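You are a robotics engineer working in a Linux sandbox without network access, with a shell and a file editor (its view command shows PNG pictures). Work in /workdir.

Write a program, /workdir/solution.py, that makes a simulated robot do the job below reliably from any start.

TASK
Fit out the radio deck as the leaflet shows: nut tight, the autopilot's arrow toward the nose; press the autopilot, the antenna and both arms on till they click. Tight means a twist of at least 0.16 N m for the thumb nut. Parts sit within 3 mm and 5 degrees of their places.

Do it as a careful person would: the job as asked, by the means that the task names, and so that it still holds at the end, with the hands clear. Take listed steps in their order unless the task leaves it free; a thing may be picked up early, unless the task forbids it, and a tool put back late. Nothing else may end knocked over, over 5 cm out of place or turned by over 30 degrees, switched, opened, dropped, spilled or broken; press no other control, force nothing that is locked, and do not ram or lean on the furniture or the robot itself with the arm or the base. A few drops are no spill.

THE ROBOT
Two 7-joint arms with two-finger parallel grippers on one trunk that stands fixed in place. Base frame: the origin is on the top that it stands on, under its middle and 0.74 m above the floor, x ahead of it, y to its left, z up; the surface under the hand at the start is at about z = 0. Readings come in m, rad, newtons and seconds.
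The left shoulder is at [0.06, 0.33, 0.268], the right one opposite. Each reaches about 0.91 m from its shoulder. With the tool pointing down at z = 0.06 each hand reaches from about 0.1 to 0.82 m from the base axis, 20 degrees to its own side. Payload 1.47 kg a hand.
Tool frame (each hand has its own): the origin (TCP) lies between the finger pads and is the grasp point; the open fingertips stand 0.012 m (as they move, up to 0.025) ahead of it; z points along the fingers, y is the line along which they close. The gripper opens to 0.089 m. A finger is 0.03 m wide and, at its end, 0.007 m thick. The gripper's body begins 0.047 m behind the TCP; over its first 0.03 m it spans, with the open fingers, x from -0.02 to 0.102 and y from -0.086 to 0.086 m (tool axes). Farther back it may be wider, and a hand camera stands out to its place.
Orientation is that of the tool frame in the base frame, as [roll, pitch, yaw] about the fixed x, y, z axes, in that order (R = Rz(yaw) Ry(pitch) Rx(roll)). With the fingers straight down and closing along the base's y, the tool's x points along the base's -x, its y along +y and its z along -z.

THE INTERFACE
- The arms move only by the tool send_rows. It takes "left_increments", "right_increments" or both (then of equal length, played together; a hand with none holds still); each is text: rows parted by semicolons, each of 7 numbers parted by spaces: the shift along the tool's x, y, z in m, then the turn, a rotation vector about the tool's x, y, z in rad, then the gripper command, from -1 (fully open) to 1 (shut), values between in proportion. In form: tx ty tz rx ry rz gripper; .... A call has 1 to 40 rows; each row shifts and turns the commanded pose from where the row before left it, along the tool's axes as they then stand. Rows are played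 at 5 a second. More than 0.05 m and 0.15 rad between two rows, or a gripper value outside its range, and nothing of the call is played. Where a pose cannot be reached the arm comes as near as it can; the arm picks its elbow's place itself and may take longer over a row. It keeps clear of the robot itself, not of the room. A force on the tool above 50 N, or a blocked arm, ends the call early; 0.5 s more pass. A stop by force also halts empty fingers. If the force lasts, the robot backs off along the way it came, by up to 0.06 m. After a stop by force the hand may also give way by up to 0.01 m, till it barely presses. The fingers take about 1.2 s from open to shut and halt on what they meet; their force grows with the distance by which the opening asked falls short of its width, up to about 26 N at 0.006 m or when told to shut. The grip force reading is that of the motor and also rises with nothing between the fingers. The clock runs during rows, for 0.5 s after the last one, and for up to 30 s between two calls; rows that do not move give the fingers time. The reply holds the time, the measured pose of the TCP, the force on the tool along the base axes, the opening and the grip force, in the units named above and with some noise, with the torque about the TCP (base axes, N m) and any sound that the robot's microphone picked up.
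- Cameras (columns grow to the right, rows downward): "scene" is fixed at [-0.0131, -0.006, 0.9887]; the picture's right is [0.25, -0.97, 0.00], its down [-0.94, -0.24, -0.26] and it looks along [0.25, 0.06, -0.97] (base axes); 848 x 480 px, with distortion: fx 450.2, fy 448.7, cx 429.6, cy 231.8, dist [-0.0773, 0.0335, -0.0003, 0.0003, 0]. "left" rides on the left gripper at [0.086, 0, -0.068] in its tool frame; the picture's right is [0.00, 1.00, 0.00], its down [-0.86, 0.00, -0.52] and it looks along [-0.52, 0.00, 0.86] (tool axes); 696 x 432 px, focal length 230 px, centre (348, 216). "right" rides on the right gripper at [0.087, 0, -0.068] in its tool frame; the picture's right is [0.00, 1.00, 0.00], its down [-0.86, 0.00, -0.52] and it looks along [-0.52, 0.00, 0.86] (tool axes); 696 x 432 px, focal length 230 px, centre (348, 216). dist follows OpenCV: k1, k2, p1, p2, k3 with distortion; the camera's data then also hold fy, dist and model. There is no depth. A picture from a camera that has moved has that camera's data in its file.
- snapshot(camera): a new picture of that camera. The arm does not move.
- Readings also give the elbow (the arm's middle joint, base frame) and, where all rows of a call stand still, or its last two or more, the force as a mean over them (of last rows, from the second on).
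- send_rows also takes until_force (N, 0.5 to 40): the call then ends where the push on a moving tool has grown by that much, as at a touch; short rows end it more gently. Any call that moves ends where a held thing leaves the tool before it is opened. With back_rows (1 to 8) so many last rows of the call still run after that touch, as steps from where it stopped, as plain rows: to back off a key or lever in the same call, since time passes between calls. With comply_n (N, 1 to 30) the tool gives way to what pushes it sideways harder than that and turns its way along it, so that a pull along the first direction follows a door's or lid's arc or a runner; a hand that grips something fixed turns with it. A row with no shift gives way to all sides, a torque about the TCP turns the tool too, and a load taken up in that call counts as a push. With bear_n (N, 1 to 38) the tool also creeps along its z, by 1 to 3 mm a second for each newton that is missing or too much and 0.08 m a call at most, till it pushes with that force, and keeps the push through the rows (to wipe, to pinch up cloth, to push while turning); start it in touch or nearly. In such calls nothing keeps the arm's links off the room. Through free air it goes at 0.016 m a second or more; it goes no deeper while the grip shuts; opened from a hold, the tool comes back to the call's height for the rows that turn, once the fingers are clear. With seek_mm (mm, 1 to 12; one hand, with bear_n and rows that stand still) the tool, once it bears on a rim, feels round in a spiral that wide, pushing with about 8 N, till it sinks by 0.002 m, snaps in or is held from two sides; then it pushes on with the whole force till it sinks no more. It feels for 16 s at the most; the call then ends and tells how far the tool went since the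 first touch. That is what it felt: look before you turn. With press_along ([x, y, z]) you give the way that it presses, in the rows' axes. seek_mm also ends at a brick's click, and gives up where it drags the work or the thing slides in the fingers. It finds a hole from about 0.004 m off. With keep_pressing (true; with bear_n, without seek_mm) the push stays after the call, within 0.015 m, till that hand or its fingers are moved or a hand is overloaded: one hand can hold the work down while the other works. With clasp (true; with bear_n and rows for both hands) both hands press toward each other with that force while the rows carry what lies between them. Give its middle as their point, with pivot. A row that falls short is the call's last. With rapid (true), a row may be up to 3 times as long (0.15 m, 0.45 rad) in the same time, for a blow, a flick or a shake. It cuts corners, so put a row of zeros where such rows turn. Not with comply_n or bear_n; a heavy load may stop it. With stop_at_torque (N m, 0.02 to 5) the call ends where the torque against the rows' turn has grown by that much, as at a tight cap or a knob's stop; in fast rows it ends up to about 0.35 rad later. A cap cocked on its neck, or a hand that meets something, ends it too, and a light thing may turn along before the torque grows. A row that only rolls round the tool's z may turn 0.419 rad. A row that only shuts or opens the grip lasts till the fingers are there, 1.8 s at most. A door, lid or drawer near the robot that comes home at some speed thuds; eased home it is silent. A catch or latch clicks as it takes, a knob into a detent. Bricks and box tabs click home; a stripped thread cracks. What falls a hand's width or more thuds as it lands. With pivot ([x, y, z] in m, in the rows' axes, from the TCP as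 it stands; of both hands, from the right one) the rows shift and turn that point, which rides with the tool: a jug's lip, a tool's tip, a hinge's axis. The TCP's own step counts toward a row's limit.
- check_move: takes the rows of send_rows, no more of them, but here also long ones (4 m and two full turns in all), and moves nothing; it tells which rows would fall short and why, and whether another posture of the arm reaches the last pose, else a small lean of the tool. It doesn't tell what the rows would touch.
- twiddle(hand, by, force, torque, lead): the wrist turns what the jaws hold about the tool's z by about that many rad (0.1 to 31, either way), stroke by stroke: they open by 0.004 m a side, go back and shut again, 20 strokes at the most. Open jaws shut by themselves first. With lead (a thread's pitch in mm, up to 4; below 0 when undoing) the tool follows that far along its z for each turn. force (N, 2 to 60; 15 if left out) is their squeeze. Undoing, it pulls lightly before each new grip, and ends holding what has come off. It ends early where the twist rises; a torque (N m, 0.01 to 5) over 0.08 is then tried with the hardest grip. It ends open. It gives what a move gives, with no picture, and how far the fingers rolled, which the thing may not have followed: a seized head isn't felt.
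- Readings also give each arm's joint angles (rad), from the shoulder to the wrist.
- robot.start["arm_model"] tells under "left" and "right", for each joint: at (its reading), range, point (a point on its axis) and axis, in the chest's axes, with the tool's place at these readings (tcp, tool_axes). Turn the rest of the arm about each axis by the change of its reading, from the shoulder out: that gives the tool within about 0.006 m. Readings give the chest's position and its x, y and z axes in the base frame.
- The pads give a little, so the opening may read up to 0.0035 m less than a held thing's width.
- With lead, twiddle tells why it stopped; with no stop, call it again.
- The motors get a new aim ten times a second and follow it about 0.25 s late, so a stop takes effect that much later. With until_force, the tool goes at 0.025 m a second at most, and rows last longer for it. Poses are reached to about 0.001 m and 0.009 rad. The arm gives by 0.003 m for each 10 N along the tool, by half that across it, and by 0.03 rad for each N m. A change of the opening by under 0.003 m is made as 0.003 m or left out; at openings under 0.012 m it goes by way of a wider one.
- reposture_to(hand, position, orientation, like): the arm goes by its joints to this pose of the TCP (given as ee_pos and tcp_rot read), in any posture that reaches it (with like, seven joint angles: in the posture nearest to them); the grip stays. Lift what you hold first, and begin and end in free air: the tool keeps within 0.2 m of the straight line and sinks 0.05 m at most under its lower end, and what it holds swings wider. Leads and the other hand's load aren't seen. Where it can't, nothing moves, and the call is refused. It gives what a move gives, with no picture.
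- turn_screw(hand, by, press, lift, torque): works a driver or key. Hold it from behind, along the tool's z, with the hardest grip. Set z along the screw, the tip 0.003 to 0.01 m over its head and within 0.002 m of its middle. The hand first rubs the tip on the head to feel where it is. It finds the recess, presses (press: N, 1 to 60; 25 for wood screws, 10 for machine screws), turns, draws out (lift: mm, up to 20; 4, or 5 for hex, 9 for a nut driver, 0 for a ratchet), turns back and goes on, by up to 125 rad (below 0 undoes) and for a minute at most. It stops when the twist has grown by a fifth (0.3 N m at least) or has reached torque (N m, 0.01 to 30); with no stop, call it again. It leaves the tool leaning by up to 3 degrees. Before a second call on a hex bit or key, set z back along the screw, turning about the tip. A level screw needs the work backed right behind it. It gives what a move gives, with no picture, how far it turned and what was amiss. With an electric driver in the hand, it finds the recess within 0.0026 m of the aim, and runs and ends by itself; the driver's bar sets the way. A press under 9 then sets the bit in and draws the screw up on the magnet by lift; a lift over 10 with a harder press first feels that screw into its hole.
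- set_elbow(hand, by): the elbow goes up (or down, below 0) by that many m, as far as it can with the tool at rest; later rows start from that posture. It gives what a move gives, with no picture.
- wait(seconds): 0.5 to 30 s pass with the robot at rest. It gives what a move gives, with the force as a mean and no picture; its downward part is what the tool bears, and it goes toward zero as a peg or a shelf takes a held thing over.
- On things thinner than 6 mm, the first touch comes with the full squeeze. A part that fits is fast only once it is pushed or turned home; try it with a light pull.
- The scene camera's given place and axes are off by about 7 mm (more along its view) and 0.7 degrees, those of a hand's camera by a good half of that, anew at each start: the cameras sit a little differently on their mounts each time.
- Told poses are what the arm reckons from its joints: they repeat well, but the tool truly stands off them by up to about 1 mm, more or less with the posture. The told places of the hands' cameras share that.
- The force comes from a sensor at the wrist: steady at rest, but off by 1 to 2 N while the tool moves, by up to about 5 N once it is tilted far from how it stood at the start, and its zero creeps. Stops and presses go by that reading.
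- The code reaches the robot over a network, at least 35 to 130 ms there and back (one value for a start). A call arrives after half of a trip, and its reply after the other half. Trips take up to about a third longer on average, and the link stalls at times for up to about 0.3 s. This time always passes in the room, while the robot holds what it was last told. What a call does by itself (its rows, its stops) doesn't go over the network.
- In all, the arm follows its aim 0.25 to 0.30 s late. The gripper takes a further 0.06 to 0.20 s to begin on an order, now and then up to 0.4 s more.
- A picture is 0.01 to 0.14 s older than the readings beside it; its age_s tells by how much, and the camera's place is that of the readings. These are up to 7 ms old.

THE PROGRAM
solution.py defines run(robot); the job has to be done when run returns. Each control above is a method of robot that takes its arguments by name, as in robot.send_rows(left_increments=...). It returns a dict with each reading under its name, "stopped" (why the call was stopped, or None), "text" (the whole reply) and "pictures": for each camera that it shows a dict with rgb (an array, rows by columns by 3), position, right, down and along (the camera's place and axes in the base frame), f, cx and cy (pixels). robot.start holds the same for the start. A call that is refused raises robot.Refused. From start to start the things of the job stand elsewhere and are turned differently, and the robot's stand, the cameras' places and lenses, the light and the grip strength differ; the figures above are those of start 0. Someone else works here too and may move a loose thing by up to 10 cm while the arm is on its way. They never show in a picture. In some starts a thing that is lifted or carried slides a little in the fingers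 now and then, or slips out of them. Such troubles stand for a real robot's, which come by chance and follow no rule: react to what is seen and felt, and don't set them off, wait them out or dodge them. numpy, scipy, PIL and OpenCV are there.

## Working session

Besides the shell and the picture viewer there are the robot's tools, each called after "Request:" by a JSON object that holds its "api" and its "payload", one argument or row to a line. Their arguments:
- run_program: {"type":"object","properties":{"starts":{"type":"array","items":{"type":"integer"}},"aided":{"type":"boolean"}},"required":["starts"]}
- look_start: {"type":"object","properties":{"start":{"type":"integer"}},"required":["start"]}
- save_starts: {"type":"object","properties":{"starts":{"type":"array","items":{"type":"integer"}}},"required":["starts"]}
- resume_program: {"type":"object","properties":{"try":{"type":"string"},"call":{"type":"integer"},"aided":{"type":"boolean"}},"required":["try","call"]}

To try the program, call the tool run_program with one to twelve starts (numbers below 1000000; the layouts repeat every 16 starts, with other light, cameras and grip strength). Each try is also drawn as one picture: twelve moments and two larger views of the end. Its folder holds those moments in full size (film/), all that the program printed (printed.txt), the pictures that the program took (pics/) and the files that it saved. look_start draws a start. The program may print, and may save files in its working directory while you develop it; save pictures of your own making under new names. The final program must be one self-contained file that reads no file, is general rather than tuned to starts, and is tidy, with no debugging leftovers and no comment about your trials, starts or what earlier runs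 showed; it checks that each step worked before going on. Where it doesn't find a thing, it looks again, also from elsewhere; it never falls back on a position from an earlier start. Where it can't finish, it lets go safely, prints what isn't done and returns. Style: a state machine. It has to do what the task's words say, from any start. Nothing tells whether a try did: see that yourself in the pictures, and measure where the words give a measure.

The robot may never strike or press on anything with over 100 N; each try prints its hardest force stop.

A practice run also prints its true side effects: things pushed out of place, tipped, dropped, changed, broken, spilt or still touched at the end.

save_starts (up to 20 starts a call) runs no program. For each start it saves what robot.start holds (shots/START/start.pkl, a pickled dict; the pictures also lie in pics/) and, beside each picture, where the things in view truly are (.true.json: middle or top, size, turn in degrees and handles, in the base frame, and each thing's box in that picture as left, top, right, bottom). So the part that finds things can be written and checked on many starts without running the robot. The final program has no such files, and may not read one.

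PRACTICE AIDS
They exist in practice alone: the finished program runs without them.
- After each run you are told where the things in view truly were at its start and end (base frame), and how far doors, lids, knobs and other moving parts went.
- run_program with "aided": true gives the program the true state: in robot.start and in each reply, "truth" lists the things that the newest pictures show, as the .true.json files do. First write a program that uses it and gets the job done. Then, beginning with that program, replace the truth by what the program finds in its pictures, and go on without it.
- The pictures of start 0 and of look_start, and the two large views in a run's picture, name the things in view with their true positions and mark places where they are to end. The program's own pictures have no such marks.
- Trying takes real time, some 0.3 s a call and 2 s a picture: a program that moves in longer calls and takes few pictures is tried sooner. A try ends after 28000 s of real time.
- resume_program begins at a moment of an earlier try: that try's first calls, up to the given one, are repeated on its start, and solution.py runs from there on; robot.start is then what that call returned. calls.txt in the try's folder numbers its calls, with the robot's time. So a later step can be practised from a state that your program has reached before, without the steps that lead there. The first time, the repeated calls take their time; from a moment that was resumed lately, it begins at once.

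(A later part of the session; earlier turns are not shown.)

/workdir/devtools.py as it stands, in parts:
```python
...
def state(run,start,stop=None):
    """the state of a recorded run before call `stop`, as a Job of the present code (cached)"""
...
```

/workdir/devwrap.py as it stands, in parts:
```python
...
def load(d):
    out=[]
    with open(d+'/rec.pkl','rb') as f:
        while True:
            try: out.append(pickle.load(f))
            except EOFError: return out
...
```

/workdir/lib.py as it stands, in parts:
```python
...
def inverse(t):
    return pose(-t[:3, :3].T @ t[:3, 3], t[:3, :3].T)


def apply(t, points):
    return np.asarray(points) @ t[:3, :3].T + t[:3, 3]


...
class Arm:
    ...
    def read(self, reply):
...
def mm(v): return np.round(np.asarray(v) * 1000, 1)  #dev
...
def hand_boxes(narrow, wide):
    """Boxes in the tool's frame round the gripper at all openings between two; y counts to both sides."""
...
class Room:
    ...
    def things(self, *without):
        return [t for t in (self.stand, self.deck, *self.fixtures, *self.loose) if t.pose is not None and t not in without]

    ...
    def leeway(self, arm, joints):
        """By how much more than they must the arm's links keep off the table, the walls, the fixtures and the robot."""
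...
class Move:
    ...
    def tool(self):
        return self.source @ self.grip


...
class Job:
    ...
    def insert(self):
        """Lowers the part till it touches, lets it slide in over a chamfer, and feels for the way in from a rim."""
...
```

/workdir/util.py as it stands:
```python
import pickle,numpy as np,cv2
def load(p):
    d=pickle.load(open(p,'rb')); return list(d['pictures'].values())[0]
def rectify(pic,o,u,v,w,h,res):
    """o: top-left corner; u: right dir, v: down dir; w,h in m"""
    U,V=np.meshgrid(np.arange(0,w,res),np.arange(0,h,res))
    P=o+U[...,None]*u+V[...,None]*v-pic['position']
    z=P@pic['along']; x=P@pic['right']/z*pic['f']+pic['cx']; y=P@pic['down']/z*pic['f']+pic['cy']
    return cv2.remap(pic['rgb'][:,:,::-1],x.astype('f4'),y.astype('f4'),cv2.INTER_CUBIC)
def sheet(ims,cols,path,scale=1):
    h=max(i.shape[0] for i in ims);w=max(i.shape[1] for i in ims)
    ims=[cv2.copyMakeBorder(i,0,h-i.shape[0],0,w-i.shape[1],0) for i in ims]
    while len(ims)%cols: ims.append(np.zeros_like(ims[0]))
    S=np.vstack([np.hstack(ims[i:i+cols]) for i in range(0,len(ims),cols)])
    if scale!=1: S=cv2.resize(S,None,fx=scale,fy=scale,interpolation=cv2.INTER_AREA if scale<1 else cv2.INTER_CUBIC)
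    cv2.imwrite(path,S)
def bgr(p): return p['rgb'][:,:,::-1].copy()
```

Request:
{"api": "run_program", "payload": {
  "starts": [58,59,60,61,62,63,64,65,66,67,68,69],
  "aided": false
}}

```text
start 58: the program ran to its end; ended at 547 s after 243 calls; force stops 0; side effects: none; picture: runs/034_start58/film.png
truly, at the start (base frame, m): tail servo middle [0.477, 0.115, 0.022], turned -149.0 degrees; tail servo middle [0.437, 0.196, 0.022], turned -136.0 degrees; clamp bar middle [0.304, 0.064, 0.007], turned -134.0 degrees; battery pack middle [0.202, 0.363, 0.01], turned -71.0 degrees; servo arm middle [0.196, 0.2, 0.019], turned -80.0 degrees; servo arm middle [0.215, 0.094, 0.019], turned -80.0 degrees; thumb nut middle [0.478, 0.412, 0.01], turned 124.0 degrees; autopilot middle [0.149, 0.45, 0.009], turned 179.0 degrees; satellite antenna middle [0.445, 0.315, 0.029], turned 179.0 degrees; radio deck leaflet middle [0.631, 0.242, 0.133], turned -90.0 degrees; yellow lead plug middle [0.369, -0.122, 0.005], turned -90.0 degrees; yellow lead plug middle [0.369, -0.17, 0.005], turned -90.0 degrees; antenna holder middle [0.452, 0.485, 0.01], turned -90.0 degrees; yellow signal lead middle [0.275, -0.146, 0.003]; peg strip middle [0.205, 0.147, 0.01], turned -80.0 degrees; blue lead plug middle [0.369, -0.238, 0.005], turned -90.0 degrees
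truly, at the end (base frame, m): tail servo middle [0.362, 0.218, 0.03], turned 0.0 degrees; tail servo middle [0.362, 0.162, 0.03], turned 0.0 degrees; clamp bar middle [0.352, 0.19, 0.044], turned -90.0 degrees; battery pack middle [0.362, 0.334, 0.044], turned -90.0 degrees; servo arm middle [0.372, 0.162, 0.051], turned 1.0 degrees; servo arm middle [0.372, 0.218, 0.051], turned -180.0 degrees; thumb nut middle [0.353, 0.19, 0.061], turned 174.0 degrees; autopilot middle [0.362, 0.274, 0.045], turned -90.0 degrees; satellite antenna middle [0.362, 0.392, 0.066], turned -153.0 degrees; peg strip middle [0.205, 0.147, 0.01], turned -80.0 degrees; radio deck leaflet middle [0.631, 0.242, 0.133], turned -90.0 degrees; blue lead plug middle [0.369, -0.286, 0.005], turned -90.0 degrees; blue signal lead middle [0.275, -0.262, 0.003]; blue lead plug middle [0.369, -0.238, 0.005], turned -90.0 degrees; receiver box middle [0.387, 0.66, 0.009], turned 0.0 degrees; yellow lead plug middle [0.369, -0.122, 0.005], turned -90.0 degrees
truly, parts that move: blue mailer right inner wall turns from 90 (shut) to 0 (open) degrees: 0 at the start, 0 to 0 on the way, 0 at the end; blue mailer right lid wing turns from 90 (shut) to 0 (open) degrees: 0 at the start, 0 to 0 on the way, 0 at the end; blue mailer right back ear turns from 90 (shut) to 0 (open) degrees: 0 at the start, 0 to 0 on the way, 0 at the end; blue mailer right wall top turns from 90 (shut) to 0 (open) degrees: 0 at the start, 0 to 0 on the way, 0 at the end; blue mailer right outer wall turns from 90 (shut) to 0 (open) degrees: -0 at the start, -0 to -0 on the way, -0 at the end; blue mailer right front ear turns from 90 (shut) to 0 (open) degrees: -0 at the start, -0 to -0 on the way, -0 at the end
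The radio deck is fitted out.

start 59: the program ran to its end; ended at 610 s after 288 calls; force stops 0; side effects: none; picture: runs/034_start59/film.png
truly, at the start (base frame, m): tail servo middle [0.188, 0.14, 0.022], turned -143.0 degrees; tail servo middle [0.434, 0.316, 0.022], turned -146.0 degrees; clamp bar middle [0.233, 0.449, 0.007], turned 65.0 degrees; battery pack middle [0.214, 0.602, 0.01], turned 9.0 degrees; servo arm middle [0.237, 0.368, 0.019], turned -91.0 degrees; servo arm middle [0.235, 0.26, 0.019], turned -91.0 degrees; thumb nut middle [0.171, 0.296, 0.01], turned 12.0 degrees; autopilot middle [0.363, 0.54, 0.009], turned -90.0 degrees; satellite antenna middle [0.158, 0.508, 0.021], turned 46.0 degrees; yellow lead plug middle [0.369, -0.022, 0.005], turned -90.0 degrees; yellow lead plug middle [0.369, -0.07, 0.005], turned -90.0 degrees; yellow signal lead middle [0.275, -0.046, 0.003]; blue lead plug middle [0.369, -0.138, 0.005], turned -90.0 degrees; blue mailer right front ear middle [0.13, 0.86, 0.002], turned to -0.0 degrees (shut 90.0, open 0.0); blue mailer right inner wall middle [0.217, 0.781, 0.002], turned to 0.0 degrees (shut 90.0, open 0.0); blue lead plug middle [0.369, -0.186, 0.005], turned -90.0 degrees
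truly, at the end (base frame, m): tail servo middle [0.362, 0.318, 0.03], turned 0.0 degrees; tail servo middle [0.362, 0.262, 0.03], turned 0.0 degrees; clamp bar middle [0.352, 0.289, 0.044], turned -90.0 degrees; battery pack middle [0.362, 0.434, 0.044], turned -90.0 degrees; servo arm middle [0.372, 0.318, 0.051], turned 180.0 degrees; servo arm middle [0.372, 0.262, 0.051], turned 0.0 degrees; thumb nut middle [0.353, 0.29, 0.061], turned -67.0 degrees; autopilot middle [0.362, 0.374, 0.045], turned -90.0 degrees; satellite antenna middle [0.362, 0.492, 0.066], turned 56.0 degrees; peg strip middle [0.236, 0.314, 0.01], turned -91.0 degrees; radio deck leaflet middle [0.618, 0.32, 0.133], turned -89.0 degrees; antenna holder middle [0.452, 0.585, 0.01], turned -90.0 degrees; receiver box middle [0.387, 0.76, 0.009], turned 0.0 degrees; blue lead plug middle [0.369, -0.186, 0.005], turned -90.0 degrees; blue signal lead middle [0.275, -0.162, 0.003]; yellow lead plug middle [0.369, -0.022, 0.005], turned -90.0 degrees
truly, parts that move: blue mailer right front ear turns from 90 (shut) to 0 (open) degrees: -0 at the start, -0 to -0 on the way, -0 at the end; blue mailer right inner wall turns from 90 (shut) to 0 (open) degrees: 0 at the start, 0 to 0 on the way, 0 at the end; blue mailer right wall top turns from 90 (shut) to 0 (open) degrees: 0 at the start, 0 to 0 on the way, 0 at the end; blue mailer right outer wall turns from 90 (shut) to 0 (open) degrees: -0 at the start, -0 to -0 on the way, -0 at the end; blue mailer right lid wing turns from 90 (shut) to 0 (open) degrees: 0 at the start, 0 to 0 on the way, 0 at the end; blue mailer right back ear turns from 90 (shut) to 0 (open) degrees: 0 at the start, 0 to 0 on the way, 0 at the end
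The radio deck is fitted out.

start 60: the program ran to its end; ended at 501 s after 215 calls; force stops 0; side effects: none; picture: runs/034_start60/film.png
truly, at the start (base frame, m): tail servo middle [0.459, 0.218, 0.022], turned 121.0 degrees; tail servo middle [0.288, -0.136, 0.022], turned -46.0 degrees; clamp bar middle [0.114, 0.148, 0.007], turned -10.0 degrees; battery pack middle [0.199, 0.373, 0.01], turned 90.0 degrees; servo arm middle [0.209, 0.145, 0.019], turned -97.0 degrees; servo arm middle [0.196, 0.038, 0.019], turned -97.0 degrees; thumb nut middle [0.453, -0.025, 0.01], turned -104.0 degrees; autopilot middle [0.171, 0.267, 0.009], turned -164.0 degrees; satellite antenna middle [0.322, 0.372, 0.021], turned -87.0 degrees; receiver box middle [0.387, 0.56, 0.009], turned 0.0 degrees; antenna holder middle [0.452, 0.385, 0.01], turned -90.0 degrees; blue mailer right lid wing middle [0.392, 0.67, 0.002], turned to 0.0 degrees (shut 90.0, open 0.0); blue mailer right back ear middle [0.303, 0.66, 0.002], turned to 0.0 degrees (shut 90.0, open 0.0); blue mailer right inner wall middle [0.217, 0.581, 0.002], turned to 0.0 degrees (shut 90.0, open 0.0); blue mailer right wall top middle [0.217, 0.615, 0.002], turned to 0.0 degrees (shut 90.0, open 0.0); blue mailer right outer wall middle [0.217, 0.65, 0.002], turned to -0.0 degrees (shut 90.0, open 0.0)
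truly, at the end (base frame, m): tail servo middle [0.362, 0.062, 0.03], turned 0.0 degrees; tail servo middle [0.362, 0.118, 0.03], turned 0.0 degrees; clamp bar middle [0.353, 0.089, 0.044], turned -90.0 degrees; battery pack middle [0.361, 0.234, 0.044], turned 90.0 degrees; servo arm middle [0.372, 0.062, 0.051], turned 179.0 degrees; servo arm middle [0.372, 0.118, 0.051], turned -180.0 degrees; thumb nut middle [0.353, 0.09, 0.061], turned 19.0 degrees; autopilot middle [0.362, 0.174, 0.045], turned -90.0 degrees; satellite antenna middle [0.362, 0.292, 0.066], turned -32.0 degrees; peg strip middle [0.202, 0.091, 0.01], turned -97.0 degrees; radio deck leaflet middle [0.613, 0.212, 0.133], turned -85.0 degrees; antenna holder middle [0.452, 0.385, 0.01], turned -90.0 degrees; blue lead plug middle [0.369, -0.386, 0.005], turned -90.0 degrees; blue signal lead middle [0.275, -0.362, 0.003]; blue lead plug middle [0.369, -0.338, 0.005], turned -90.0 degrees; yellow lead plug middle [0.369, -0.222, 0.005], turned -90.0 degrees
truly, parts that move: blue mailer right lid wing turns from 90 (shut) to 0 (open) degrees: 0 at the start, 0 to 0 on the way, 0 at the end; blue mailer right back ear turns from 90 (shut) to 0 (open) degrees: 0 at the start, 0 to 0 on the way, 0 at the end; blue mailer right inner wall turns from 90 (shut) to 0 (open) degrees: 0 at the start, 0 to 0 on the way, 0 at the end; blue mailer right wall top turns from 90 (shut) to 0 (open) degrees: 0 at the start, 0 to 0 on the way, 0 at the end; blue mailer right outer wall turns from 90 (shut) to 0 (open) degrees: -0 at the start, -0 to -0 on the way, -0 at the end; blue mailer right front ear turns from 90 (shut) to 0 (open) degrees: -0 at the start, -0 to -0 on the way, -0 at the end
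The radio deck is fitted out.

start 61: the program ran to its end; ended at 891 s after 408 calls; force stops 0; side effects: none; picture: runs/034_start61/film.png
truly, at the start (base frame, m): tail servo middle [0.349, 0.19, 0.022], turned -99.0 degrees; tail servo middle [0.185, 0.284, 0.022], turned -7.0 degrees; clamp bar middle [0.149, 0.196, 0.007], turned -83.0 degrees; battery pack middle [0.212, 0.545, 0.01], turned -62.0 degrees; servo arm middle [0.17, 0.445, 0.019], turned -62.0 degrees; servo arm middle [0.22, 0.349, 0.019], turned -62.0 degrees; thumb nut middle [0.176, 0.214, 0.01], turned 154.0 degrees; autopilot middle [0.301, 0.639, 0.009], turned 176.0 degrees; satellite antenna middle [0.409, 0.424, 0.021], turned 30.0 degrees; yellow lead plug middle [0.319, 0.028, 0.005], turned -90.0 degrees; yellow lead plug middle [0.319, -0.02, 0.005], turned -90.0 degrees; blue lead plug middle [0.319, -0.088, 0.005], turned -90.0 degrees; yellow signal lead middle [0.225, 0.004, 0.003]; blue lead plug middle [0.319, -0.136, 0.005], turned -90.0 degrees; wiring chart middle [0.578, -0.17, 0.133], turned -90.0 degrees; blue signal lead middle [0.225, -0.112, 0.003]
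truly, at the end (base frame, m): tail servo middle [0.312, 0.312, 0.03], turned -1.0 degrees; tail servo middle [0.312, 0.368, 0.03], turned 0.0 degrees; clamp bar middle [0.303, 0.34, 0.044], turned -91.0 degrees; battery pack middle [0.312, 0.484, 0.044], turned -90.0 degrees; servo arm middle [0.322, 0.312, 0.051], turned 180.0 degrees; servo arm middle [0.322, 0.368, 0.051], turned -1.0 degrees; thumb nut middle [0.303, 0.34, 0.061], turned 126.0 degrees; autopilot middle [0.312, 0.424, 0.045], turned -90.0 degrees; satellite antenna middle [0.312, 0.542, 0.066], turned 34.0 degrees; peg strip middle [0.195, 0.397, 0.01], turned -62.0 degrees; radio deck leaflet middle [0.58, 0.475, 0.133], turned -91.0 degrees; antenna holder middle [0.402, 0.635, 0.01], turned -90.0 degrees; yellow lead plug middle [0.318, 0.028, 0.005], turned -90.0 degrees; blue lead plug middle [0.319, -0.136, 0.005], turned -90.0 degrees; wiring chart middle [0.578, -0.17, 0.133], turned -90.0 degrees
truly, parts that move: blue mailer right inner wall turns from 90 (shut) to 0 (open) degrees: 0 at the start, 0 to 0 on the way, 0 at the end; blue mailer right wall top turns from 90 (shut) to 0 (open) degrees: 0 at the start, 0 to 0 on the way, 0 at the end; blue mailer right front ear turns from 90 (shut) to 0 (open) degrees: -0 at the start, -0 to -0 on the way, -0 at the end; blue mailer right outer wall turns from 90 (shut) to 0 (open) degrees: -0 at the start, -0 to -0 on the way, -0 at the end; blue mailer right back ear turns from 90 (shut) to 0 (open) degrees: 0 at the start, 0 to 0 on the way, 0 at the end; blue mailer right lid wing turns from 90 (shut) to 0 (open) degrees: 0 at the start, 0 to 0 on the way, 0 at the end
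rear servo arm: the jaws did not shut on the part
The radio deck is fitted out.

start 62: the program ran to its end; ended at 610 s after 275 calls; force stops 0; side effects: none; picture: runs/034_start62/film.png
truly, at the start (base frame, m): tail servo middle [0.475, -0.06, 0.022], turned 54.0 degrees; tail servo middle [0.303, -0.093, 0.022], turned 87.0 degrees; clamp bar middle [0.134, 0.1, 0.007], turned -33.0 degrees; battery pack middle [0.244, 0.351, 0.01], turned 109.0 degrees; servo arm middle [0.217, 0.089, 0.019], turned -66.0 degrees; servo arm middle [0.261, -0.009, 0.019], turned -66.0 degrees; thumb nut middle [0.393, 0.02, 0.01], turned 94.0 degrees; autopilot middle [0.168, 0.258, 0.009], turned 160.0 degrees; satellite antenna middle [0.45, 0.198, 0.021], turned 19.0 degrees; antenna holder middle [0.452, 0.385, 0.01], turned -90.0 degrees; radio deck leaflet middle [0.632, 0.153, 0.133], turned -89.0 degrees; receiver box middle [0.387, 0.56, 0.009], turned 0.0 degrees; yellow lead plug middle [0.369, -0.222, 0.005], turned -90.0 degrees; peg strip middle [0.239, 0.04, 0.01], turned -66.0 degrees; yellow lead plug middle [0.369, -0.27, 0.005], turned -90.0 degrees; blue mailer right inner wall middle [0.217, 0.581, 0.002], turned to 0.0 degrees (shut 90.0, open 0.0)
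truly, at the end (base frame, m): tail servo middle [0.362, 0.118, 0.03], turned 0.0 degrees; tail servo middle [0.362, 0.062, 0.03], turned 0.0 degrees; clamp bar middle [0.352, 0.089, 0.044], turned -90.0 degrees; battery pack middle [0.362, 0.234, 0.044], turned 90.0 degrees; servo arm middle [0.372, 0.062, 0.051], turned -179.0 degrees; servo arm middle [0.372, 0.118, 0.051], turned 180.0 degrees; thumb nut middle [0.353, 0.09, 0.061], turned 82.0 degrees; autopilot middle [0.362, 0.174, 0.045], turned -90.0 degrees; satellite antenna middle [0.362, 0.292, 0.066], turned -11.0 degrees; peg strip middle [0.239, 0.04, 0.01], turned -66.0 degrees; radio deck leaflet middle [0.632, 0.153, 0.133], turned -89.0 degrees; blue lead plug middle [0.369, -0.386, 0.005], turned -90.0 degrees; blue signal lead middle [0.275, -0.362, 0.003]; blue lead plug middle [0.369, -0.338, 0.005], turned -90.0 degrees; receiver box middle [0.387, 0.56, 0.009], turned 0.0 degrees; yellow lead plug middle [0.369, -0.222, 0.005], turned -90.0 degrees
truly, parts that move: blue mailer right inner wall turns from 90 (shut) to 0 (open) degrees: 0 at the start, 0 to 0 on the way, 0 at the end; blue mailer right lid wing turns from 90 (shut) to 0 (open) degrees: 0 at the start, 0 to 0 on the way, 0 at the end; blue mailer right back ear turns from 90 (shut) to 0 (open) degrees: 0 at the start, 0 to 0 on the way, 0 at the end; blue mailer right wall top turns from 90 (shut) to 0 (open) degrees: 0 at the start, 0 to 0 on the way, 0 at the end; blue mailer right outer wall turns from 90 (shut) to 0 (open) degrees: -0 at the start, -0 to -0 on the way, -0 at the end
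The radio deck is fitted out.

start 63: the program ran to its end; ended at 608 s after 267 calls; force stops 0; side effects: none; picture: runs/034_start63/film.png
truly, at the start (base frame, m): tail servo middle [0.112, 0.035, 0.022], turned 129.0 degrees; tail servo middle [0.186, 0.123, 0.022], turned 86.0 degrees; clamp bar middle [0.262, 0.266, 0.007], turned -108.0 degrees; battery pack middle [0.469, 0.215, 0.01], turned 167.0 degrees; servo arm middle [0.252, 0.117, 0.019], turned -87.0 degrees; servo arm middle [0.259, 0.009, 0.019], turned -87.0 degrees; thumb nut middle [0.347, -0.163, 0.01], turned 64.0 degrees; autopilot middle [0.309, 0.353, 0.009], turned -110.0 degrees; satellite antenna middle [0.464, 0.307, 0.021], turned 45.0 degrees; antenna holder middle [0.452, 0.385, 0.01], turned -90.0 degrees; peg strip middle [0.256, 0.063, 0.01], turned -87.0 degrees; yellow lead plug middle [0.369, -0.222, 0.005], turned -90.0 degrees; radio deck leaflet middle [0.623, 0.233, 0.133], turned -92.0 degrees; receiver box middle [0.387, 0.56, 0.009], turned 0.0 degrees; yellow lead plug middle [0.369, -0.27, 0.005], turned -90.0 degrees; yellow signal lead middle [0.275, -0.246, 0.003]
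truly, at the end (base frame, m): tail servo middle [0.362, 0.062, 0.03], turned 0.0 degrees; tail servo middle [0.362, 0.118, 0.03], turned 0.0 degrees; clamp bar middle [0.353, 0.089, 0.044], turned 90.0 degrees; battery pack middle [0.361, 0.234, 0.044], turned -90.0 degrees; servo arm middle [0.372, 0.062, 0.051], turned -179.0 degrees; servo arm middle [0.372, 0.118, 0.051], turned -180.0 degrees; thumb nut middle [0.353, 0.09, 0.061], turned 33.0 degrees; autopilot middle [0.362, 0.174, 0.045], turned -90.0 degrees; satellite antenna middle [0.362, 0.292, 0.066], turned -94.0 degrees; peg strip middle [0.256, 0.063, 0.01], turned -87.0 degrees; radio deck leaflet middle [0.623, 0.233, 0.133], turned -92.0 degrees; antenna holder middle [0.452, 0.385, 0.01], turned -90.0 degrees; blue lead plug middle [0.369, -0.386, 0.005], turned -90.0 degrees; blue signal lead middle [0.275, -0.362, 0.003]; blue lead plug middle [0.369, -0.338, 0.005], turned -90.0 degrees; yellow lead plug middle [0.369, -0.222, 0.005], turned -90.0 degrees
truly, parts that move: blue mailer right lid wing turns from 90 (shut) to 0 (open) degrees: 0 at the start, 0 to 0 on the way, 0 at the end; blue mailer right inner wall turns from 90 (shut) to 0 (open) degrees: 0 at the start, 0 to 0 on the way, 0 at the end; blue mailer right back ear turns from 90 (shut) to 0 (open) degrees: 0 at the start, 0 to 0 on the way, 0 at the end; blue mailer right wall top turns from 90 (shut) to 0 (open) degrees: 0 at the start, 0 to 0 on the way, 0 at the end; blue mailer right front ear turns from 90 (shut) to 0 (open) degrees: -0 at the start, -0 to -0 on the way, -0 at the end; blue mailer right outer wall turns from 90 (shut) to 0 (open) degrees: -0 at the start, -0 to -0 on the way, -0 at the end
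antenna: the hand met something on its way down
The radio deck is fitted out.

start 64: the program ran to its end; ended at 638 s after 295 calls; force stops 0; side effects: none; picture: runs/034_start64/film.png
truly, at the start (base frame, m): tail servo middle [0.27, -0.152, 0.022], turned -102.0 degrees; tail servo middle [0.372, -0.182, 0.022], turned -96.0 degrees; clamp bar middle [0.167, -0.119, 0.007], turned 131.0 degrees; battery pack middle [0.405, 0.187, 0.01], turned 40.0 degrees; servo arm middle [0.163, 0.072, 0.019], turned -108.0 degrees; servo arm middle [0.13, -0.031, 0.019], turned -108.0 degrees; thumb nut middle [0.394, 0.255, 0.01], turned -177.0 degrees; autopilot middle [0.175, 0.14, 0.009], turned 84.0 degrees; satellite antenna middle [0.21, 0.353, 0.021], turned -147.0 degrees; radio deck leaflet middle [0.572, 0.118, 0.133], turned -91.0 degrees; antenna holder middle [0.402, 0.335, 0.01], turned -90.0 degrees; receiver box middle [0.337, 0.51, 0.009], turned 0.0 degrees; blue mailer right lid wing middle [0.342, 0.62, 0.002], turned to 0.0 degrees (shut 90.0, open 0.0); blue mailer right inner wall middle [0.167, 0.531, 0.002], turned to 0.0 degrees (shut 90.0, open 0.0); yellow lead plug middle [0.319, -0.272, 0.005], turned -90.0 degrees; blue mailer right back ear middle [0.253, 0.61, 0.002], turned to 0.0 degrees (shut 90.0, open 0.0)
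truly, at the end (base frame, m): tail servo middle [0.312, 0.068, 0.03], turned -1.0 degrees; tail servo middle [0.312, 0.012, 0.03], turned 0.0 degrees; clamp bar middle [0.304, 0.04, 0.044], turned 90.0 degrees; battery pack middle [0.312, 0.184, 0.044], turned 90.0 degrees; servo arm middle [0.322, 0.012, 0.051], turned 180.0 degrees; servo arm middle [0.322, 0.068, 0.051], turned 179.0 degrees; thumb nut middle [0.303, 0.04, 0.061], turned 115.0 degrees; autopilot middle [0.312, 0.124, 0.045], turned -90.0 degrees; satellite antenna middle [0.312, 0.242, 0.066], turned -46.0 degrees; peg strip middle [0.146, 0.021, 0.01], turned -108.0 degrees; radio deck leaflet middle [0.572, 0.118, 0.133], turned -91.0 degrees; blue lead plug middle [0.319, -0.436, 0.005], turned -90.0 degrees; blue lead plug middle [0.319, -0.388, 0.005], turned -90.0 degrees; blue signal lead middle [0.226, -0.412, 0.003]; wiring chart middle [0.578, -0.47, 0.133], turned -90.0 degrees; receiver box middle [0.337, 0.51, 0.009], turned 0.0 degrees
truly, parts that move: blue mailer right lid wing turns from 90 (shut) to 0 (open) degrees: 0 at the start, 0 to 0 on the way, 0 at the end; blue mailer right inner wall turns from 90 (shut) to 0 (open) degrees: 0 at the start, 0 to 0 on the way, 0 at the end; blue mailer right back ear turns from 90 (shut) to 0 (open) degrees: 0 at the start, 0 to 0 on the way, 0 at the end; blue mailer right wall top turns from 90 (shut) to 0 (open) degrees: 0 at the start, 0 to 0 on the way, 0 at the end; blue mailer left front ear turns from 90 (shut) to 0 (open) degrees: -0 at the start, -0 to -0 on the way, -0 at the end; blue mailer left wall top turns from 90 (shut) to 0 (open) degrees: 0 at the start, 0 to 0 on the way, 0 at the end; blue mailer left outer wall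 turns from 90 (shut) to 0 (open) degrees: -0 at the start, -0 to -0 on the way, -0 at the end; blue mailer left inner wall turns from 90 (shut) to 0 (open) degrees: 0 at the start, 0 to 0 on the way, 0 at the end
clamp bar: the clamp bar slipped out of the fingers
The radio deck is fitted out.

start 65: the program ran to its end; ended at 634 s after 279 calls; force stops 0; side effects: none; picture: runs/034_start65/film.png
truly, at the start (base frame, m): tail servo middle [0.15, 0.276, 0.022], turned 144.0 degrees; tail servo middle [0.424, 0.166, 0.022], turned 37.0 degrees; clamp bar middle [0.251, 0.142, 0.007], turned -40.0 degrees; battery pack middle [0.202, 0.673, 0.01], turned 18.0 degrees; servo arm middle [0.257, 0.413, 0.019], turned -89.0 degrees; servo arm middle [0.259, 0.305, 0.019], turned -89.0 degrees; thumb nut middle [0.456, 0.491, 0.01], turned -94.0 degrees; autopilot middle [0.36, 0.541, 0.009], turned -49.0 degrees; satellite antenna middle [0.167, 0.582, 0.021], turned 96.0 degrees; wiring chart middle [0.628, -0.22, 0.133], turned -90.0 degrees; blue lead plug middle [0.369, -0.186, 0.005], turned -90.0 degrees; blue lead plug middle [0.369, -0.138, 0.005], turned -90.0 degrees; yellow lead plug middle [0.369, -0.07, 0.005], turned -90.0 degrees; blue signal lead middle [0.275, -0.162, 0.003]; blue mailer right front ear middle [0.13, 0.86, 0.002], turned to -0.0 degrees (shut 90.0, open 0.0); blue mailer right inner wall middle [0.217, 0.781, 0.002], turned to 0.0 degrees (shut 90.0, open 0.0)
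truly, at the end (base frame, m): tail servo middle [0.362, 0.318, 0.03], turned 0.0 degrees; tail servo middle [0.362, 0.262, 0.03], turned 0.0 degrees; clamp bar middle [0.353, 0.29, 0.044], turned -90.0 degrees; battery pack middle [0.362, 0.434, 0.044], turned -90.0 degrees; servo arm middle [0.372, 0.318, 0.051], turned -1.0 degrees; servo arm middle [0.372, 0.262, 0.051], turned -1.0 degrees; thumb nut middle [0.353, 0.29, 0.061], turned 147.0 degrees; autopilot middle [0.362, 0.374, 0.045], turned -89.0 degrees; satellite antenna middle [0.362, 0.492, 0.066], turned 18.0 degrees; peg strip middle [0.258, 0.359, 0.01], turned -89.0 degrees; radio deck leaflet middle [0.621, 0.37, 0.133], turned -90.0 degrees; antenna holder middle [0.452, 0.585, 0.01], turned -90.0 degrees; receiver box middle [0.387, 0.76, 0.009], turned 0.0 degrees; blue lead plug middle [0.369, -0.186, 0.005], turned -90.0 degrees; blue signal lead middle [0.275, -0.162, 0.003]; yellow lead plug middle [0.369, -0.022, 0.005], turned -90.0 degrees
truly, parts that move: blue mailer right front ear turns from 90 (shut) to 0 (open) degrees: -0 at the start, -0 to -0 on the way, -0 at the end; blue mailer right inner wall turns from 90 (shut) to 0 (open) degrees: 0 at the start, 0 to 0 on the way, 0 at the end; blue mailer right wall top turns from 90 (shut) to 0 (open) degrees: 0 at the start, 0 to 0 on the way, 0 at the end; blue mailer right outer wall turns from 90 (shut) to 0 (open) degrees: -0 at the start, -0 to -0 on the way, -0 at the end; blue mailer right lid wing turns from 90 (shut) to 0 (open) degrees: 0 at the start, 0 to 0 on the way, 0 at the end; blue mailer right back ear turns from 90 (shut) to 0 (open) degrees: 0 at the start, 0 to 0 on the way, 0 at the end
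autopilot: the autopilot slipped out of the fingers
The radio deck is fitted out.

start 66: the program ran to its end; ended at 542 s after 240 calls; force stops 0; side effects: none; picture: runs/034_start66/film.png
truly, at the start (base frame, m): tail servo middle [0.315, 0.001, 0.022], turned 44.0 degrees; tail servo middle [0.209, 0.225, 0.022], turned 15.0 degrees; clamp bar middle [0.422, 0.2, 0.007], turned -171.0 degrees; battery pack middle [0.176, 0.422, 0.01], turned 175.0 degrees; servo arm middle [0.18, 0.12, 0.019], turned -81.0 degrees; servo arm middle [0.198, 0.013, 0.019], turned -81.0 degrees; thumb nut middle [0.387, 0.258, 0.01], turned -83.0 degrees; autopilot middle [0.28, 0.395, 0.009], turned 140.0 degrees; satellite antenna middle [0.301, 0.475, 0.021], turned -154.0 degrees; radio deck leaflet middle [0.578, 0.252, 0.133], turned -90.0 degrees; peg strip middle [0.189, 0.067, 0.01], turned -81.0 degrees; blue mailer right front ear middle [0.08, 0.71, 0.002], turned to -0.0 degrees (shut 90.0, open 0.0); blue mailer front wall middle [0.079, 0.825, 0.002], turned to 0.0 degrees (shut 90.0, open 0.0); yellow lead plug middle [0.319, -0.172, 0.005], turned -90.0 degrees; blue mailer right outer wall middle [0.167, 0.7, 0.002], turned to -0.0 degrees (shut 90.0, open 0.0); blue mailer right wall top middle [0.167, 0.665, 0.002], turned to 0.0 degrees (shut 90.0, open 0.0)
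truly, at the end (base frame, m): tail servo middle [0.312, 0.168, 0.03], turned -1.0 degrees; tail servo middle [0.312, 0.112, 0.03], turned 0.0 degrees; clamp bar middle [0.302, 0.14, 0.044], turned -91.0 degrees; battery pack middle [0.312, 0.284, 0.044], turned 90.0 degrees; servo arm middle [0.322, 0.112, 0.051], turned 180.0 degrees; servo arm middle [0.322, 0.168, 0.051], turned -180.0 degrees; thumb nut middle [0.303, 0.14, 0.061], turned 177.0 degrees; autopilot middle [0.312, 0.224, 0.045], turned -90.0 degrees; satellite antenna middle [0.312, 0.342, 0.066], turned 47.0 degrees; peg strip middle [0.189, 0.066, 0.01], turned -81.0 degrees; radio deck leaflet middle [0.578, 0.252, 0.133], turned -90.0 degrees; blue lead plug middle [0.319, -0.336, 0.005], turned -90.0 degrees; blue lead plug middle [0.319, -0.288, 0.005], turned -90.0 degrees; blue signal lead middle [0.225, -0.312, 0.003]; wiring chart middle [0.578, -0.37, 0.133], turned -90.0 degrees; receiver box middle [0.337, 0.61, 0.009], turned 0.0 degrees
truly, parts that move: blue mailer right front ear turns from 90 (shut) to 0 (open) degrees: -0 at the start, -0 to -0 on the way, -0 at the end; blue mailer front wall turns from 90 (shut) to 0 (open) degrees: 0 at the start, 0 to 0 on the way, 0 at the end; blue mailer right outer wall turns from 90 (shut) to 0 (open) degrees: -0 at the start, -0 to -0 on the way, -0 at the end; blue mailer right wall top turns from 90 (shut) to 0 (open) degrees: 0 at the start, 0 to 0 on the way, 0 at the end; blue mailer right inner wall turns from 90 (shut) to 0 (open) degrees: 0 at the start, 0 to 0 on the way, 0 at the end; blue mailer right lid wing turns from 90 (shut) to 0 (open) degrees: 0 at the start, 0 to 0 on the way, 0 at the end; blue mailer right back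 ear turns from 90 (shut) to 0 (open) degrees: 0 at the start, 0 to 0 on the way, 0 at the end; blue mailer back wall turns from 90 (shut) to 0 (open) degrees: -0 at the start, -0 to -0 on the way, -0 at the end
The radio deck is fitted out.

start 67: the program ran to its end; ended at 547 s after 237 calls; force stops 0; side effects: none; picture: runs/034_start67/film.png
truly, at the start (base frame, m): tail servo middle [0.44, -0.016, 0.022], turned 167.0 degrees; tail servo middle [0.447, 0.106, 0.022], turned 24.0 degrees; clamp bar middle [0.254, 0.336, 0.007], turned -112.0 degrees; battery pack middle [0.341, 0.375, 0.01], turned -145.0 degrees; servo arm middle [0.173, 0.234, 0.019], turned -76.0 degrees; servo arm middle [0.199, 0.129, 0.019], turned -76.0 degrees; thumb nut middle [0.251, -0.038, 0.01], turned -135.0 degrees; autopilot middle [0.478, 0.277, 0.009], turned 3.0 degrees; satellite antenna middle [0.473, 0.453, 0.021], turned 121.0 degrees; receiver box middle [0.387, 0.56, 0.009], turned 0.0 degrees; antenna holder middle [0.452, 0.385, 0.01], turned -90.0 degrees; blue mailer right inner wall middle [0.217, 0.581, 0.002], turned to 0.0 degrees (shut 90.0, open 0.0); blue mailer right lid wing middle [0.392, 0.67, 0.002], turned to 0.0 degrees (shut 90.0, open 0.0); blue mailer right back ear middle [0.304, 0.66, 0.002], turned to 0.0 degrees (shut 90.0, open 0.0); blue mailer right wall top middle [0.217, 0.615, 0.002], turned to 0.0 degrees (shut 90.0, open 0.0); radio deck leaflet middle [0.628, 0.211, 0.133], turned -92.0 degrees
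truly, at the end (base frame, m): tail servo middle [0.362, 0.062, 0.03], turned 0.0 degrees; tail servo middle [0.362, 0.118, 0.03], turned 0.0 degrees; clamp bar middle [0.352, 0.089, 0.044], turned 90.0 degrees; battery pack middle [0.362, 0.234, 0.044], turned -90.0 degrees; servo arm middle [0.372, 0.062, 0.051], turned -1.0 degrees; servo arm middle [0.372, 0.118, 0.051], turned 180.0 degrees; thumb nut middle [0.353, 0.09, 0.061], turned 55.0 degrees; autopilot middle [0.362, 0.174, 0.045], turned -90.0 degrees; satellite antenna middle [0.362, 0.292, 0.066], turned 123.0 degrees; peg strip middle [0.185, 0.181, 0.01], turned -76.0 degrees; radio deck leaflet middle [0.628, 0.211, 0.133], turned -92.0 degrees; blue lead plug middle [0.369, -0.386, 0.005], turned -90.0 degrees; blue signal lead middle [0.275, -0.362, 0.003]; blue lead plug middle [0.369, -0.338, 0.005], turned -90.0 degrees; receiver box middle [0.387, 0.56, 0.009], turned 0.0 degrees; yellow lead plug middle [0.369, -0.222, 0.005], turned -90.0 degrees
truly, parts that move: blue mailer right inner wall turns from 90 (shut) to 0 (open) degrees: 0 at the start, 0 to 0 on the way, 0 at the end; blue mailer right lid wing turns from 90 (shut) to 0 (open) degrees: 0 at the start, 0 to 0 on the way, 0 at the end; blue mailer right back ear turns from 90 (shut) to 0 (open) degrees: 0 at the start, 0 to 0 on the way, 0 at the end; blue mailer right wall top turns from 90 (shut) to 0 (open) degrees: 0 at the start, 0 to 0 on the way, 0 at the end; blue mailer right outer wall turns from 90 (shut) to 0 (open) degrees: -0 at the start, -0 to -0 on the way, -0 at the end
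antenna: the antenna slipped out of the fingers
The radio deck is fitted out.

start 68: the program ran to its end; ended at 676 s after 309 calls; force stops 0; side effects: none; picture: runs/034_start68/film.png
truly, at the start (base frame, m): tail servo middle [0.12, 0.021, 0.022], turned -80.0 degrees; tail servo middle [0.312, -0.219, 0.022], turned -42.0 degrees; clamp bar middle [0.255, -0.101, 0.007], turned 158.0 degrees; battery pack middle [0.08, 0.164, 0.01], turned -166.0 degrees; servo arm middle [0.205, 0.095, 0.019], turned -98.0 degrees; servo arm middle [0.189, -0.012, 0.019], turned -98.0 degrees; thumb nut middle [0.397, 0.221, 0.012], turned -95.0 degrees; autopilot middle [0.273, 0.335, 0.009], turned -162.0 degrees; satellite antenna middle [0.506, 0.371, 0.021], turned 90.0 degrees; radio deck leaflet middle [0.572, 0.03, 0.133], turned -92.0 degrees; antenna holder middle [0.402, 0.335, 0.01], turned -90.0 degrees; receiver box middle [0.337, 0.51, 0.009], turned 0.0 degrees; peg strip middle [0.197, 0.041, 0.01], turned -98.0 degrees; yellow lead plug middle [0.319, -0.272, 0.005], turned -90.0 degrees
truly, at the end (base frame, m): tail servo middle [0.312, 0.068, 0.03], turned 0.0 degrees; tail servo middle [0.312, 0.012, 0.03], turned 0.0 degrees; clamp bar middle [0.302, 0.039, 0.044], turned 90.0 degrees; battery pack middle [0.312, 0.184, 0.044], turned -90.0 degrees; servo arm middle [0.322, 0.012, 0.051], turned -180.0 degrees; servo arm middle [0.322, 0.068, 0.051], turned 180.0 degrees; thumb nut middle [0.303, 0.04, 0.061], turned -61.0 degrees; autopilot middle [0.312, 0.124, 0.045], turned -90.0 degrees; satellite antenna middle [0.312, 0.242, 0.066], turned -19.0 degrees; peg strip middle [0.197, 0.041, 0.01], turned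 -98.0 degrees; radio deck leaflet middle [0.572, 0.03, 0.133], turned -92.0 degrees; antenna holder middle [0.402, 0.335, 0.01], turned -90.0 degrees; blue lead plug middle [0.319, -0.436, 0.005], turned -90.0 degrees; blue lead plug middle [0.319, -0.388, 0.005], turned -90.0 degrees; blue signal lead middle [0.225, -0.412, 0.003]; wiring chart middle [0.578, -0.47, 0.133], turned -90.0 degrees
truly, parts that move: blue mailer right inner wall turns from 90 (shut) to 0 (open) degrees: 0 at the start, 0 to 0 on the way, 0 at the end; blue mailer right lid wing turns from 90 (shut) to 0 (open) degrees: 0 at the start, 0 to 0 on the way, 0 at the end; blue mailer right back ear turns from 90 (shut) to 0 (open) degrees: 0 at the start, 0 to 0 on the way, 0 at the end; blue mailer right wall top turns from 90 (shut) to 0 (open) degrees: 0 at the start, 0 to 0 on the way, 0 at the end; blue mailer right outer wall turns from 90 (shut) to 0 (open) degrees: -0 at the start, -0 to -0 on the way, -0 at the end; blue mailer tuck flap turns from 90 (shut) to 0 (open) degrees: -0 at the start, -0 to -0 on the way, -0 at the end
The radio deck is fitted out.

start 69: the program ran to its end; ended at 573 s after 245 calls; force stops 0; side effects: none; picture: runs/034_start69/film.png
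truly, at the start (base frame, m): tail servo middle [0.243, 0.211, 0.022], turned -56.0 degrees; tail servo middle [0.431, 0.205, 0.022], turned -1.0 degrees; clamp bar middle [0.088, 0.066, 0.007], turned 65.0 degrees; battery pack middle [0.173, 0.251, 0.01], turned -27.0 degrees; servo arm middle [0.221, 0.127, 0.019], turned -94.0 degrees; servo arm middle [0.213, 0.019, 0.019], turned -94.0 degrees; thumb nut middle [0.082, 0.096, 0.011], turned -121.0 degrees; autopilot middle [0.446, 0.468, 0.009], turned -28.0 degrees; satellite antenna middle [0.479, 0.139, 0.014], turned -47.0 degrees; radio deck leaflet middle [0.606, 0.157, 0.133], turned -89.0 degrees; peg strip middle [0.217, 0.073, 0.01], turned -94.0 degrees; receiver box middle [0.387, 0.56, 0.009], turned 0.0 degrees; antenna holder middle [0.452, 0.385, 0.01], turned -90.0 degrees; yellow lead plug middle [0.369, -0.222, 0.005], turned -90.0 degrees; blue mailer right lid wing middle [0.392, 0.67, 0.002], turned to 0.0 degrees (shut 90.0, open 0.0); blue mailer right back ear middle [0.304, 0.66, 0.002], turned to 0.0 degrees (shut 90.0, open 0.0)
truly, at the end (base frame, m): tail servo middle [0.362, 0.118, 0.03], turned 0.0 degrees; tail servo middle [0.362, 0.062, 0.03], turned -1.0 degrees; clamp bar middle [0.353, 0.089, 0.044], turned -91.0 degrees; battery pack middle [0.362, 0.234, 0.044], turned -90.0 degrees; servo arm middle [0.372, 0.062, 0.051], turned -180.0 degrees; servo arm middle [0.372, 0.118, 0.051], turned 180.0 degrees; thumb nut middle [0.353, 0.09, 0.061], turned 22.0 degrees; autopilot middle [0.362, 0.174, 0.045], turned -90.0 degrees; satellite antenna middle [0.362, 0.292, 0.066], turned -101.0 degrees; peg strip middle [0.217, 0.073, 0.01], turned -94.0 degrees; radio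 deck leaflet middle [0.606, 0.157, 0.133], turned -89.0 degrees; antenna holder middle [0.452, 0.385, 0.01], turned -90.0 degrees; blue lead plug middle [0.369, -0.386, 0.005], turned -90.0 degrees; blue signal lead middle [0.275, -0.362, 0.003]; blue lead plug middle [0.369, -0.338, 0.005], turned -90.0 degrees; receiver box middle [0.387, 0.56, 0.009], turned 0.0 degrees
truly, parts that move: blue mailer right lid wing turns from 90 (shut) to 0 (open) degrees: 0 at the start, 0 to 0 on the way, 0 at the end; blue mailer right back ear turns from 90 (shut) to 0 (open) degrees: 0 at the start, 0 to 0 on the way, 0 at the end; blue mailer right inner wall turns from 90 (shut) to 0 (open) degrees: 0 at the start, 0 to 0 on the way, 0 at the end; blue mailer right wall top turns from 90 (shut) to 0 (open) degrees: 0 at the start, 0 to 0 on the way, 0 at the end; blue mailer right outer wall turns from 90 (shut) to 0 (open) degrees: -0 at the start, -0 to -0 on the way, -0 at the end; blue mailer right front ear turns from 90 (shut) to 0 (open) degrees: -0 at the start, -0 to -0 on the way, -0 at the end
The radio deck is fitted out.
```

```bash
cd /workdir; grep -h swivel runs/034_*/log.txt | awk '{printf "%s/%s ",$2,$4}' | cut -c1-700; echo; for s in 61 63; do echo == $s; grep -B9 -A1 TROUBLE runs/034_start$s/log.txt | grep -v STATE | cut -c1-165; done; grep -c Traceback runs/034_*/log.txt | grep -v ':0'
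```

```text
-0.5/0.20 0.5/0.19 1.0/0.09 0.0/0.10 -0.5/0.34 0.0/0.27 0.0/0.37 0.5/0.37 0.5/0.41 -0.5/0.42 1.0/0.20 0.0/0.16 -0.5/0.45 1.0/0.31 -0.5/0.29 0.0/0.29 1.0/0.43 -1.0/0.60 0.0/0.36 0.5/0.40 -0.5/0.35 0.0/0.32 0.0/0.35 0.0/0.37 0.5/0.38 0.0/0.42 0.0/0.27 0.0/0.15 -0.5/0.25 1.0/0.19 0.0/0.34 0.5/0.38 0.5/0.08 0.0/0.25 0.5/0.74 0.0/0.65 0.5/0.39 0.5/0.42 0.5/0.33 -5.5/0.04 0.0/0.13 0.5/0.17 7.0/0.42 0.0/0.34 0.0/0.25 0.0/0.24 0.0/0.35 0.0/0.40 0.0/0.41 0.0/0.38 

== 61
  #237 snap left
hover [-0.4  0.1  0. ] [-0. -0.  0.] sup 0.98 agr 0.61 px 588 share 1.00 sd [0.3 0.5 0.4]
  #238 send_rows l n=7 {'until_force': 6} t=600.0 p=[0.1553, 0.4715, 0.0541] f=[-0.7, -0.1, 0.6] w=0.0477 q3=-0.037  | 
  #239 snap left
hover [ 0.2 -0.1  0.1] [-0.  -0.  -0.2] sup 1.00 agr 0.45 px 838 share 1.00 sd [0.5 0.9 0.3]
  #240 send_rows l n=3 {'until_force': 6} t=602.0 p=[0.1606, 0.4613, 0.0357] f=[-0.5, 0.0, 0.2] w=0.0477 q3=-0.028  | 
  #241 send_rows l n=1  t=604.0 p=[0.1606, 0.4621, 0.036] f=[-0.5, 0.1, 1.0] w=0.0384 q3=-0.028  | 
  #242 send_rows l n=1  t=605.0 p=[0.1606, 0.462, 0.0359] f=[-0.5, 0.0, 0.4] w=0.0483 q3=-0.028  | 
TROUBLE the jaws did not shut on the part 
== 63
==== STEP antenna
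move left 6.1 final tip [ 1.4  0.  42.8] z [-0.7071  0.     -0.7071] 0.042 0.006 0.003 [0. 0. 0.]
  #204 reposture_to l n=1  t=491.4 p=[0.4313, 0.2538, 0.1206] f=[-0.3, 0.5, 0.2] w=0.0 q3=0.11  | 
  #205 send_rows l n=1  t=493.4 p=[0.4315, 0.2532, 0.1202] f=[-0.7, 0.2, 0.0] w=0.0536 q3=0.112  | 
  #206 snap left
hover [-0.6 -0.3 -0. ] [-0.  0.  0.] sup 0.96 agr 0.47 px 1231 share 1.00 sd [0.2 0.2 0.4]
  #207 send_rows l n=6 {'until_force': 6} t=496.6 p=[0.4313, 0.2523, 0.0751] f=[-0.1, 0.1, 0.1] w=0.0536 q3=0.106 stopped in row 6 (left hand): TOUCH | 
TROUBLE the hand met something on its way down 
```

```bash
cd /workdir && cat > /tmp/t.py <<'E'
import sys; sys.path.insert(0,'/workdir')
from devtools import *
c=devwrap.load('/workdir/runs/034_start63'); print(c[207][2]['stopped'][:400])
j=state(34,63,207); a=j.left; a.read(c[207][2]); print(a.tool.round(3))
B=hand_boxes(.0536,.0536)
for t in j.room.things():
    P=apply(t.pose,t.shape.cloud); L=apply(inverse(a.tool),P); L[:,1]=np.abs(L[:,1])
    d=np.array([np.linalg.norm(np.maximum(np.maximum(lo-L,L-hi),0),axis=1) for lo,hi in B])
    if d.min()<0.015: k,i=np.unravel_index(d.argmin(),d.shape); print(t.kind.name,'box',k,lib.mm(d.min()),lib.mm(apply(inverse(a.tool),P[i])))
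print('leeway',j.room.leeway(a,a.joints[None]))
E
./py /tmp/t.py; awk '/STEP antenna/{f=1} f' runs/034_start63/log.txt | grep -E '^move|TROUB|fitted' | cut -c1-140 | head -5
```

```text
stopped in row 6 (left hand): the force on the tool changed by as much as was asked; the commanded pose now lies on the row's line, as far along as the tool got
[[ 0.629  0.684  0.369  0.431]
 [ 0.374 -0.682  0.628  0.252]
 [ 0.682 -0.257 -0.685  0.075]
 [ 0.     0.     0.     1.   ]]
leeway [0.0806]
move left 6.1 final tip [ 1.4  0.  42.8] z [-0.7071  0.     -0.7071] 0.042 0.006 0.003 [0. 0. 0.]
TROUBLE the hand met something on its way down 
move left 15.8 [ 0.3856 -0.075   0.0212] tip [ 5.2  0.  46.9] z [0.5   0.    0.866] 0.042 0.0025 0.006 [0. 0. 0.]
moved antenna holder [1.8 6.4 0.1] [0.  0.  0.2] sup 0.70 agr 0.52 px 705 share 0.70 sd [0.5 1.2 0.4]
move left 5.0 final tip [-4.2  0.  38.6] z [ 0.7071  0.     -0.7071] 0.042 0.006 0.003 [0. 0. 0.]
```

```bash
cd /workdir && awk '/STEP antenna/{f=1} f' runs/034_start63/log.txt | grep -E '^antenna|#20[78]' | cut -c1-150 | head -4; grep -m1 '^antenna  at' runs/034_start63/log.txt | cut -c1-100
```

```text
  #207 send_rows l n=6 {'until_force': 6} t=496.6 p=[0.4313, 0.2523, 0.0751] f=[-0.1, 0.1, 0.1] w=0.0536 q3=0.106 stopped in row 6 (left hand): TOUCH 
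  #208 send_rows l n=6  t=498.4 p=[0.4145, 0.2238, 0.1241] f=[0.1, 0.2, -0.3] w=0.0536 q3=0.169  | 
antenna  at [0.4714 0.237  0.0582] up -1.00 score 2178 agree 0.49 support 0.96 px 4654 share 1.00
antenna  at [ 0.3869 -0.0759  0.0213] up -0.00 score 1750 agree 0.45 support 1.00 px 3860 share 1.00
antenna  at [0.0102 0.5317 0.0211] up -0.00 score 44 agree 0.31 support 0.21 px 1461 share 1.00
```

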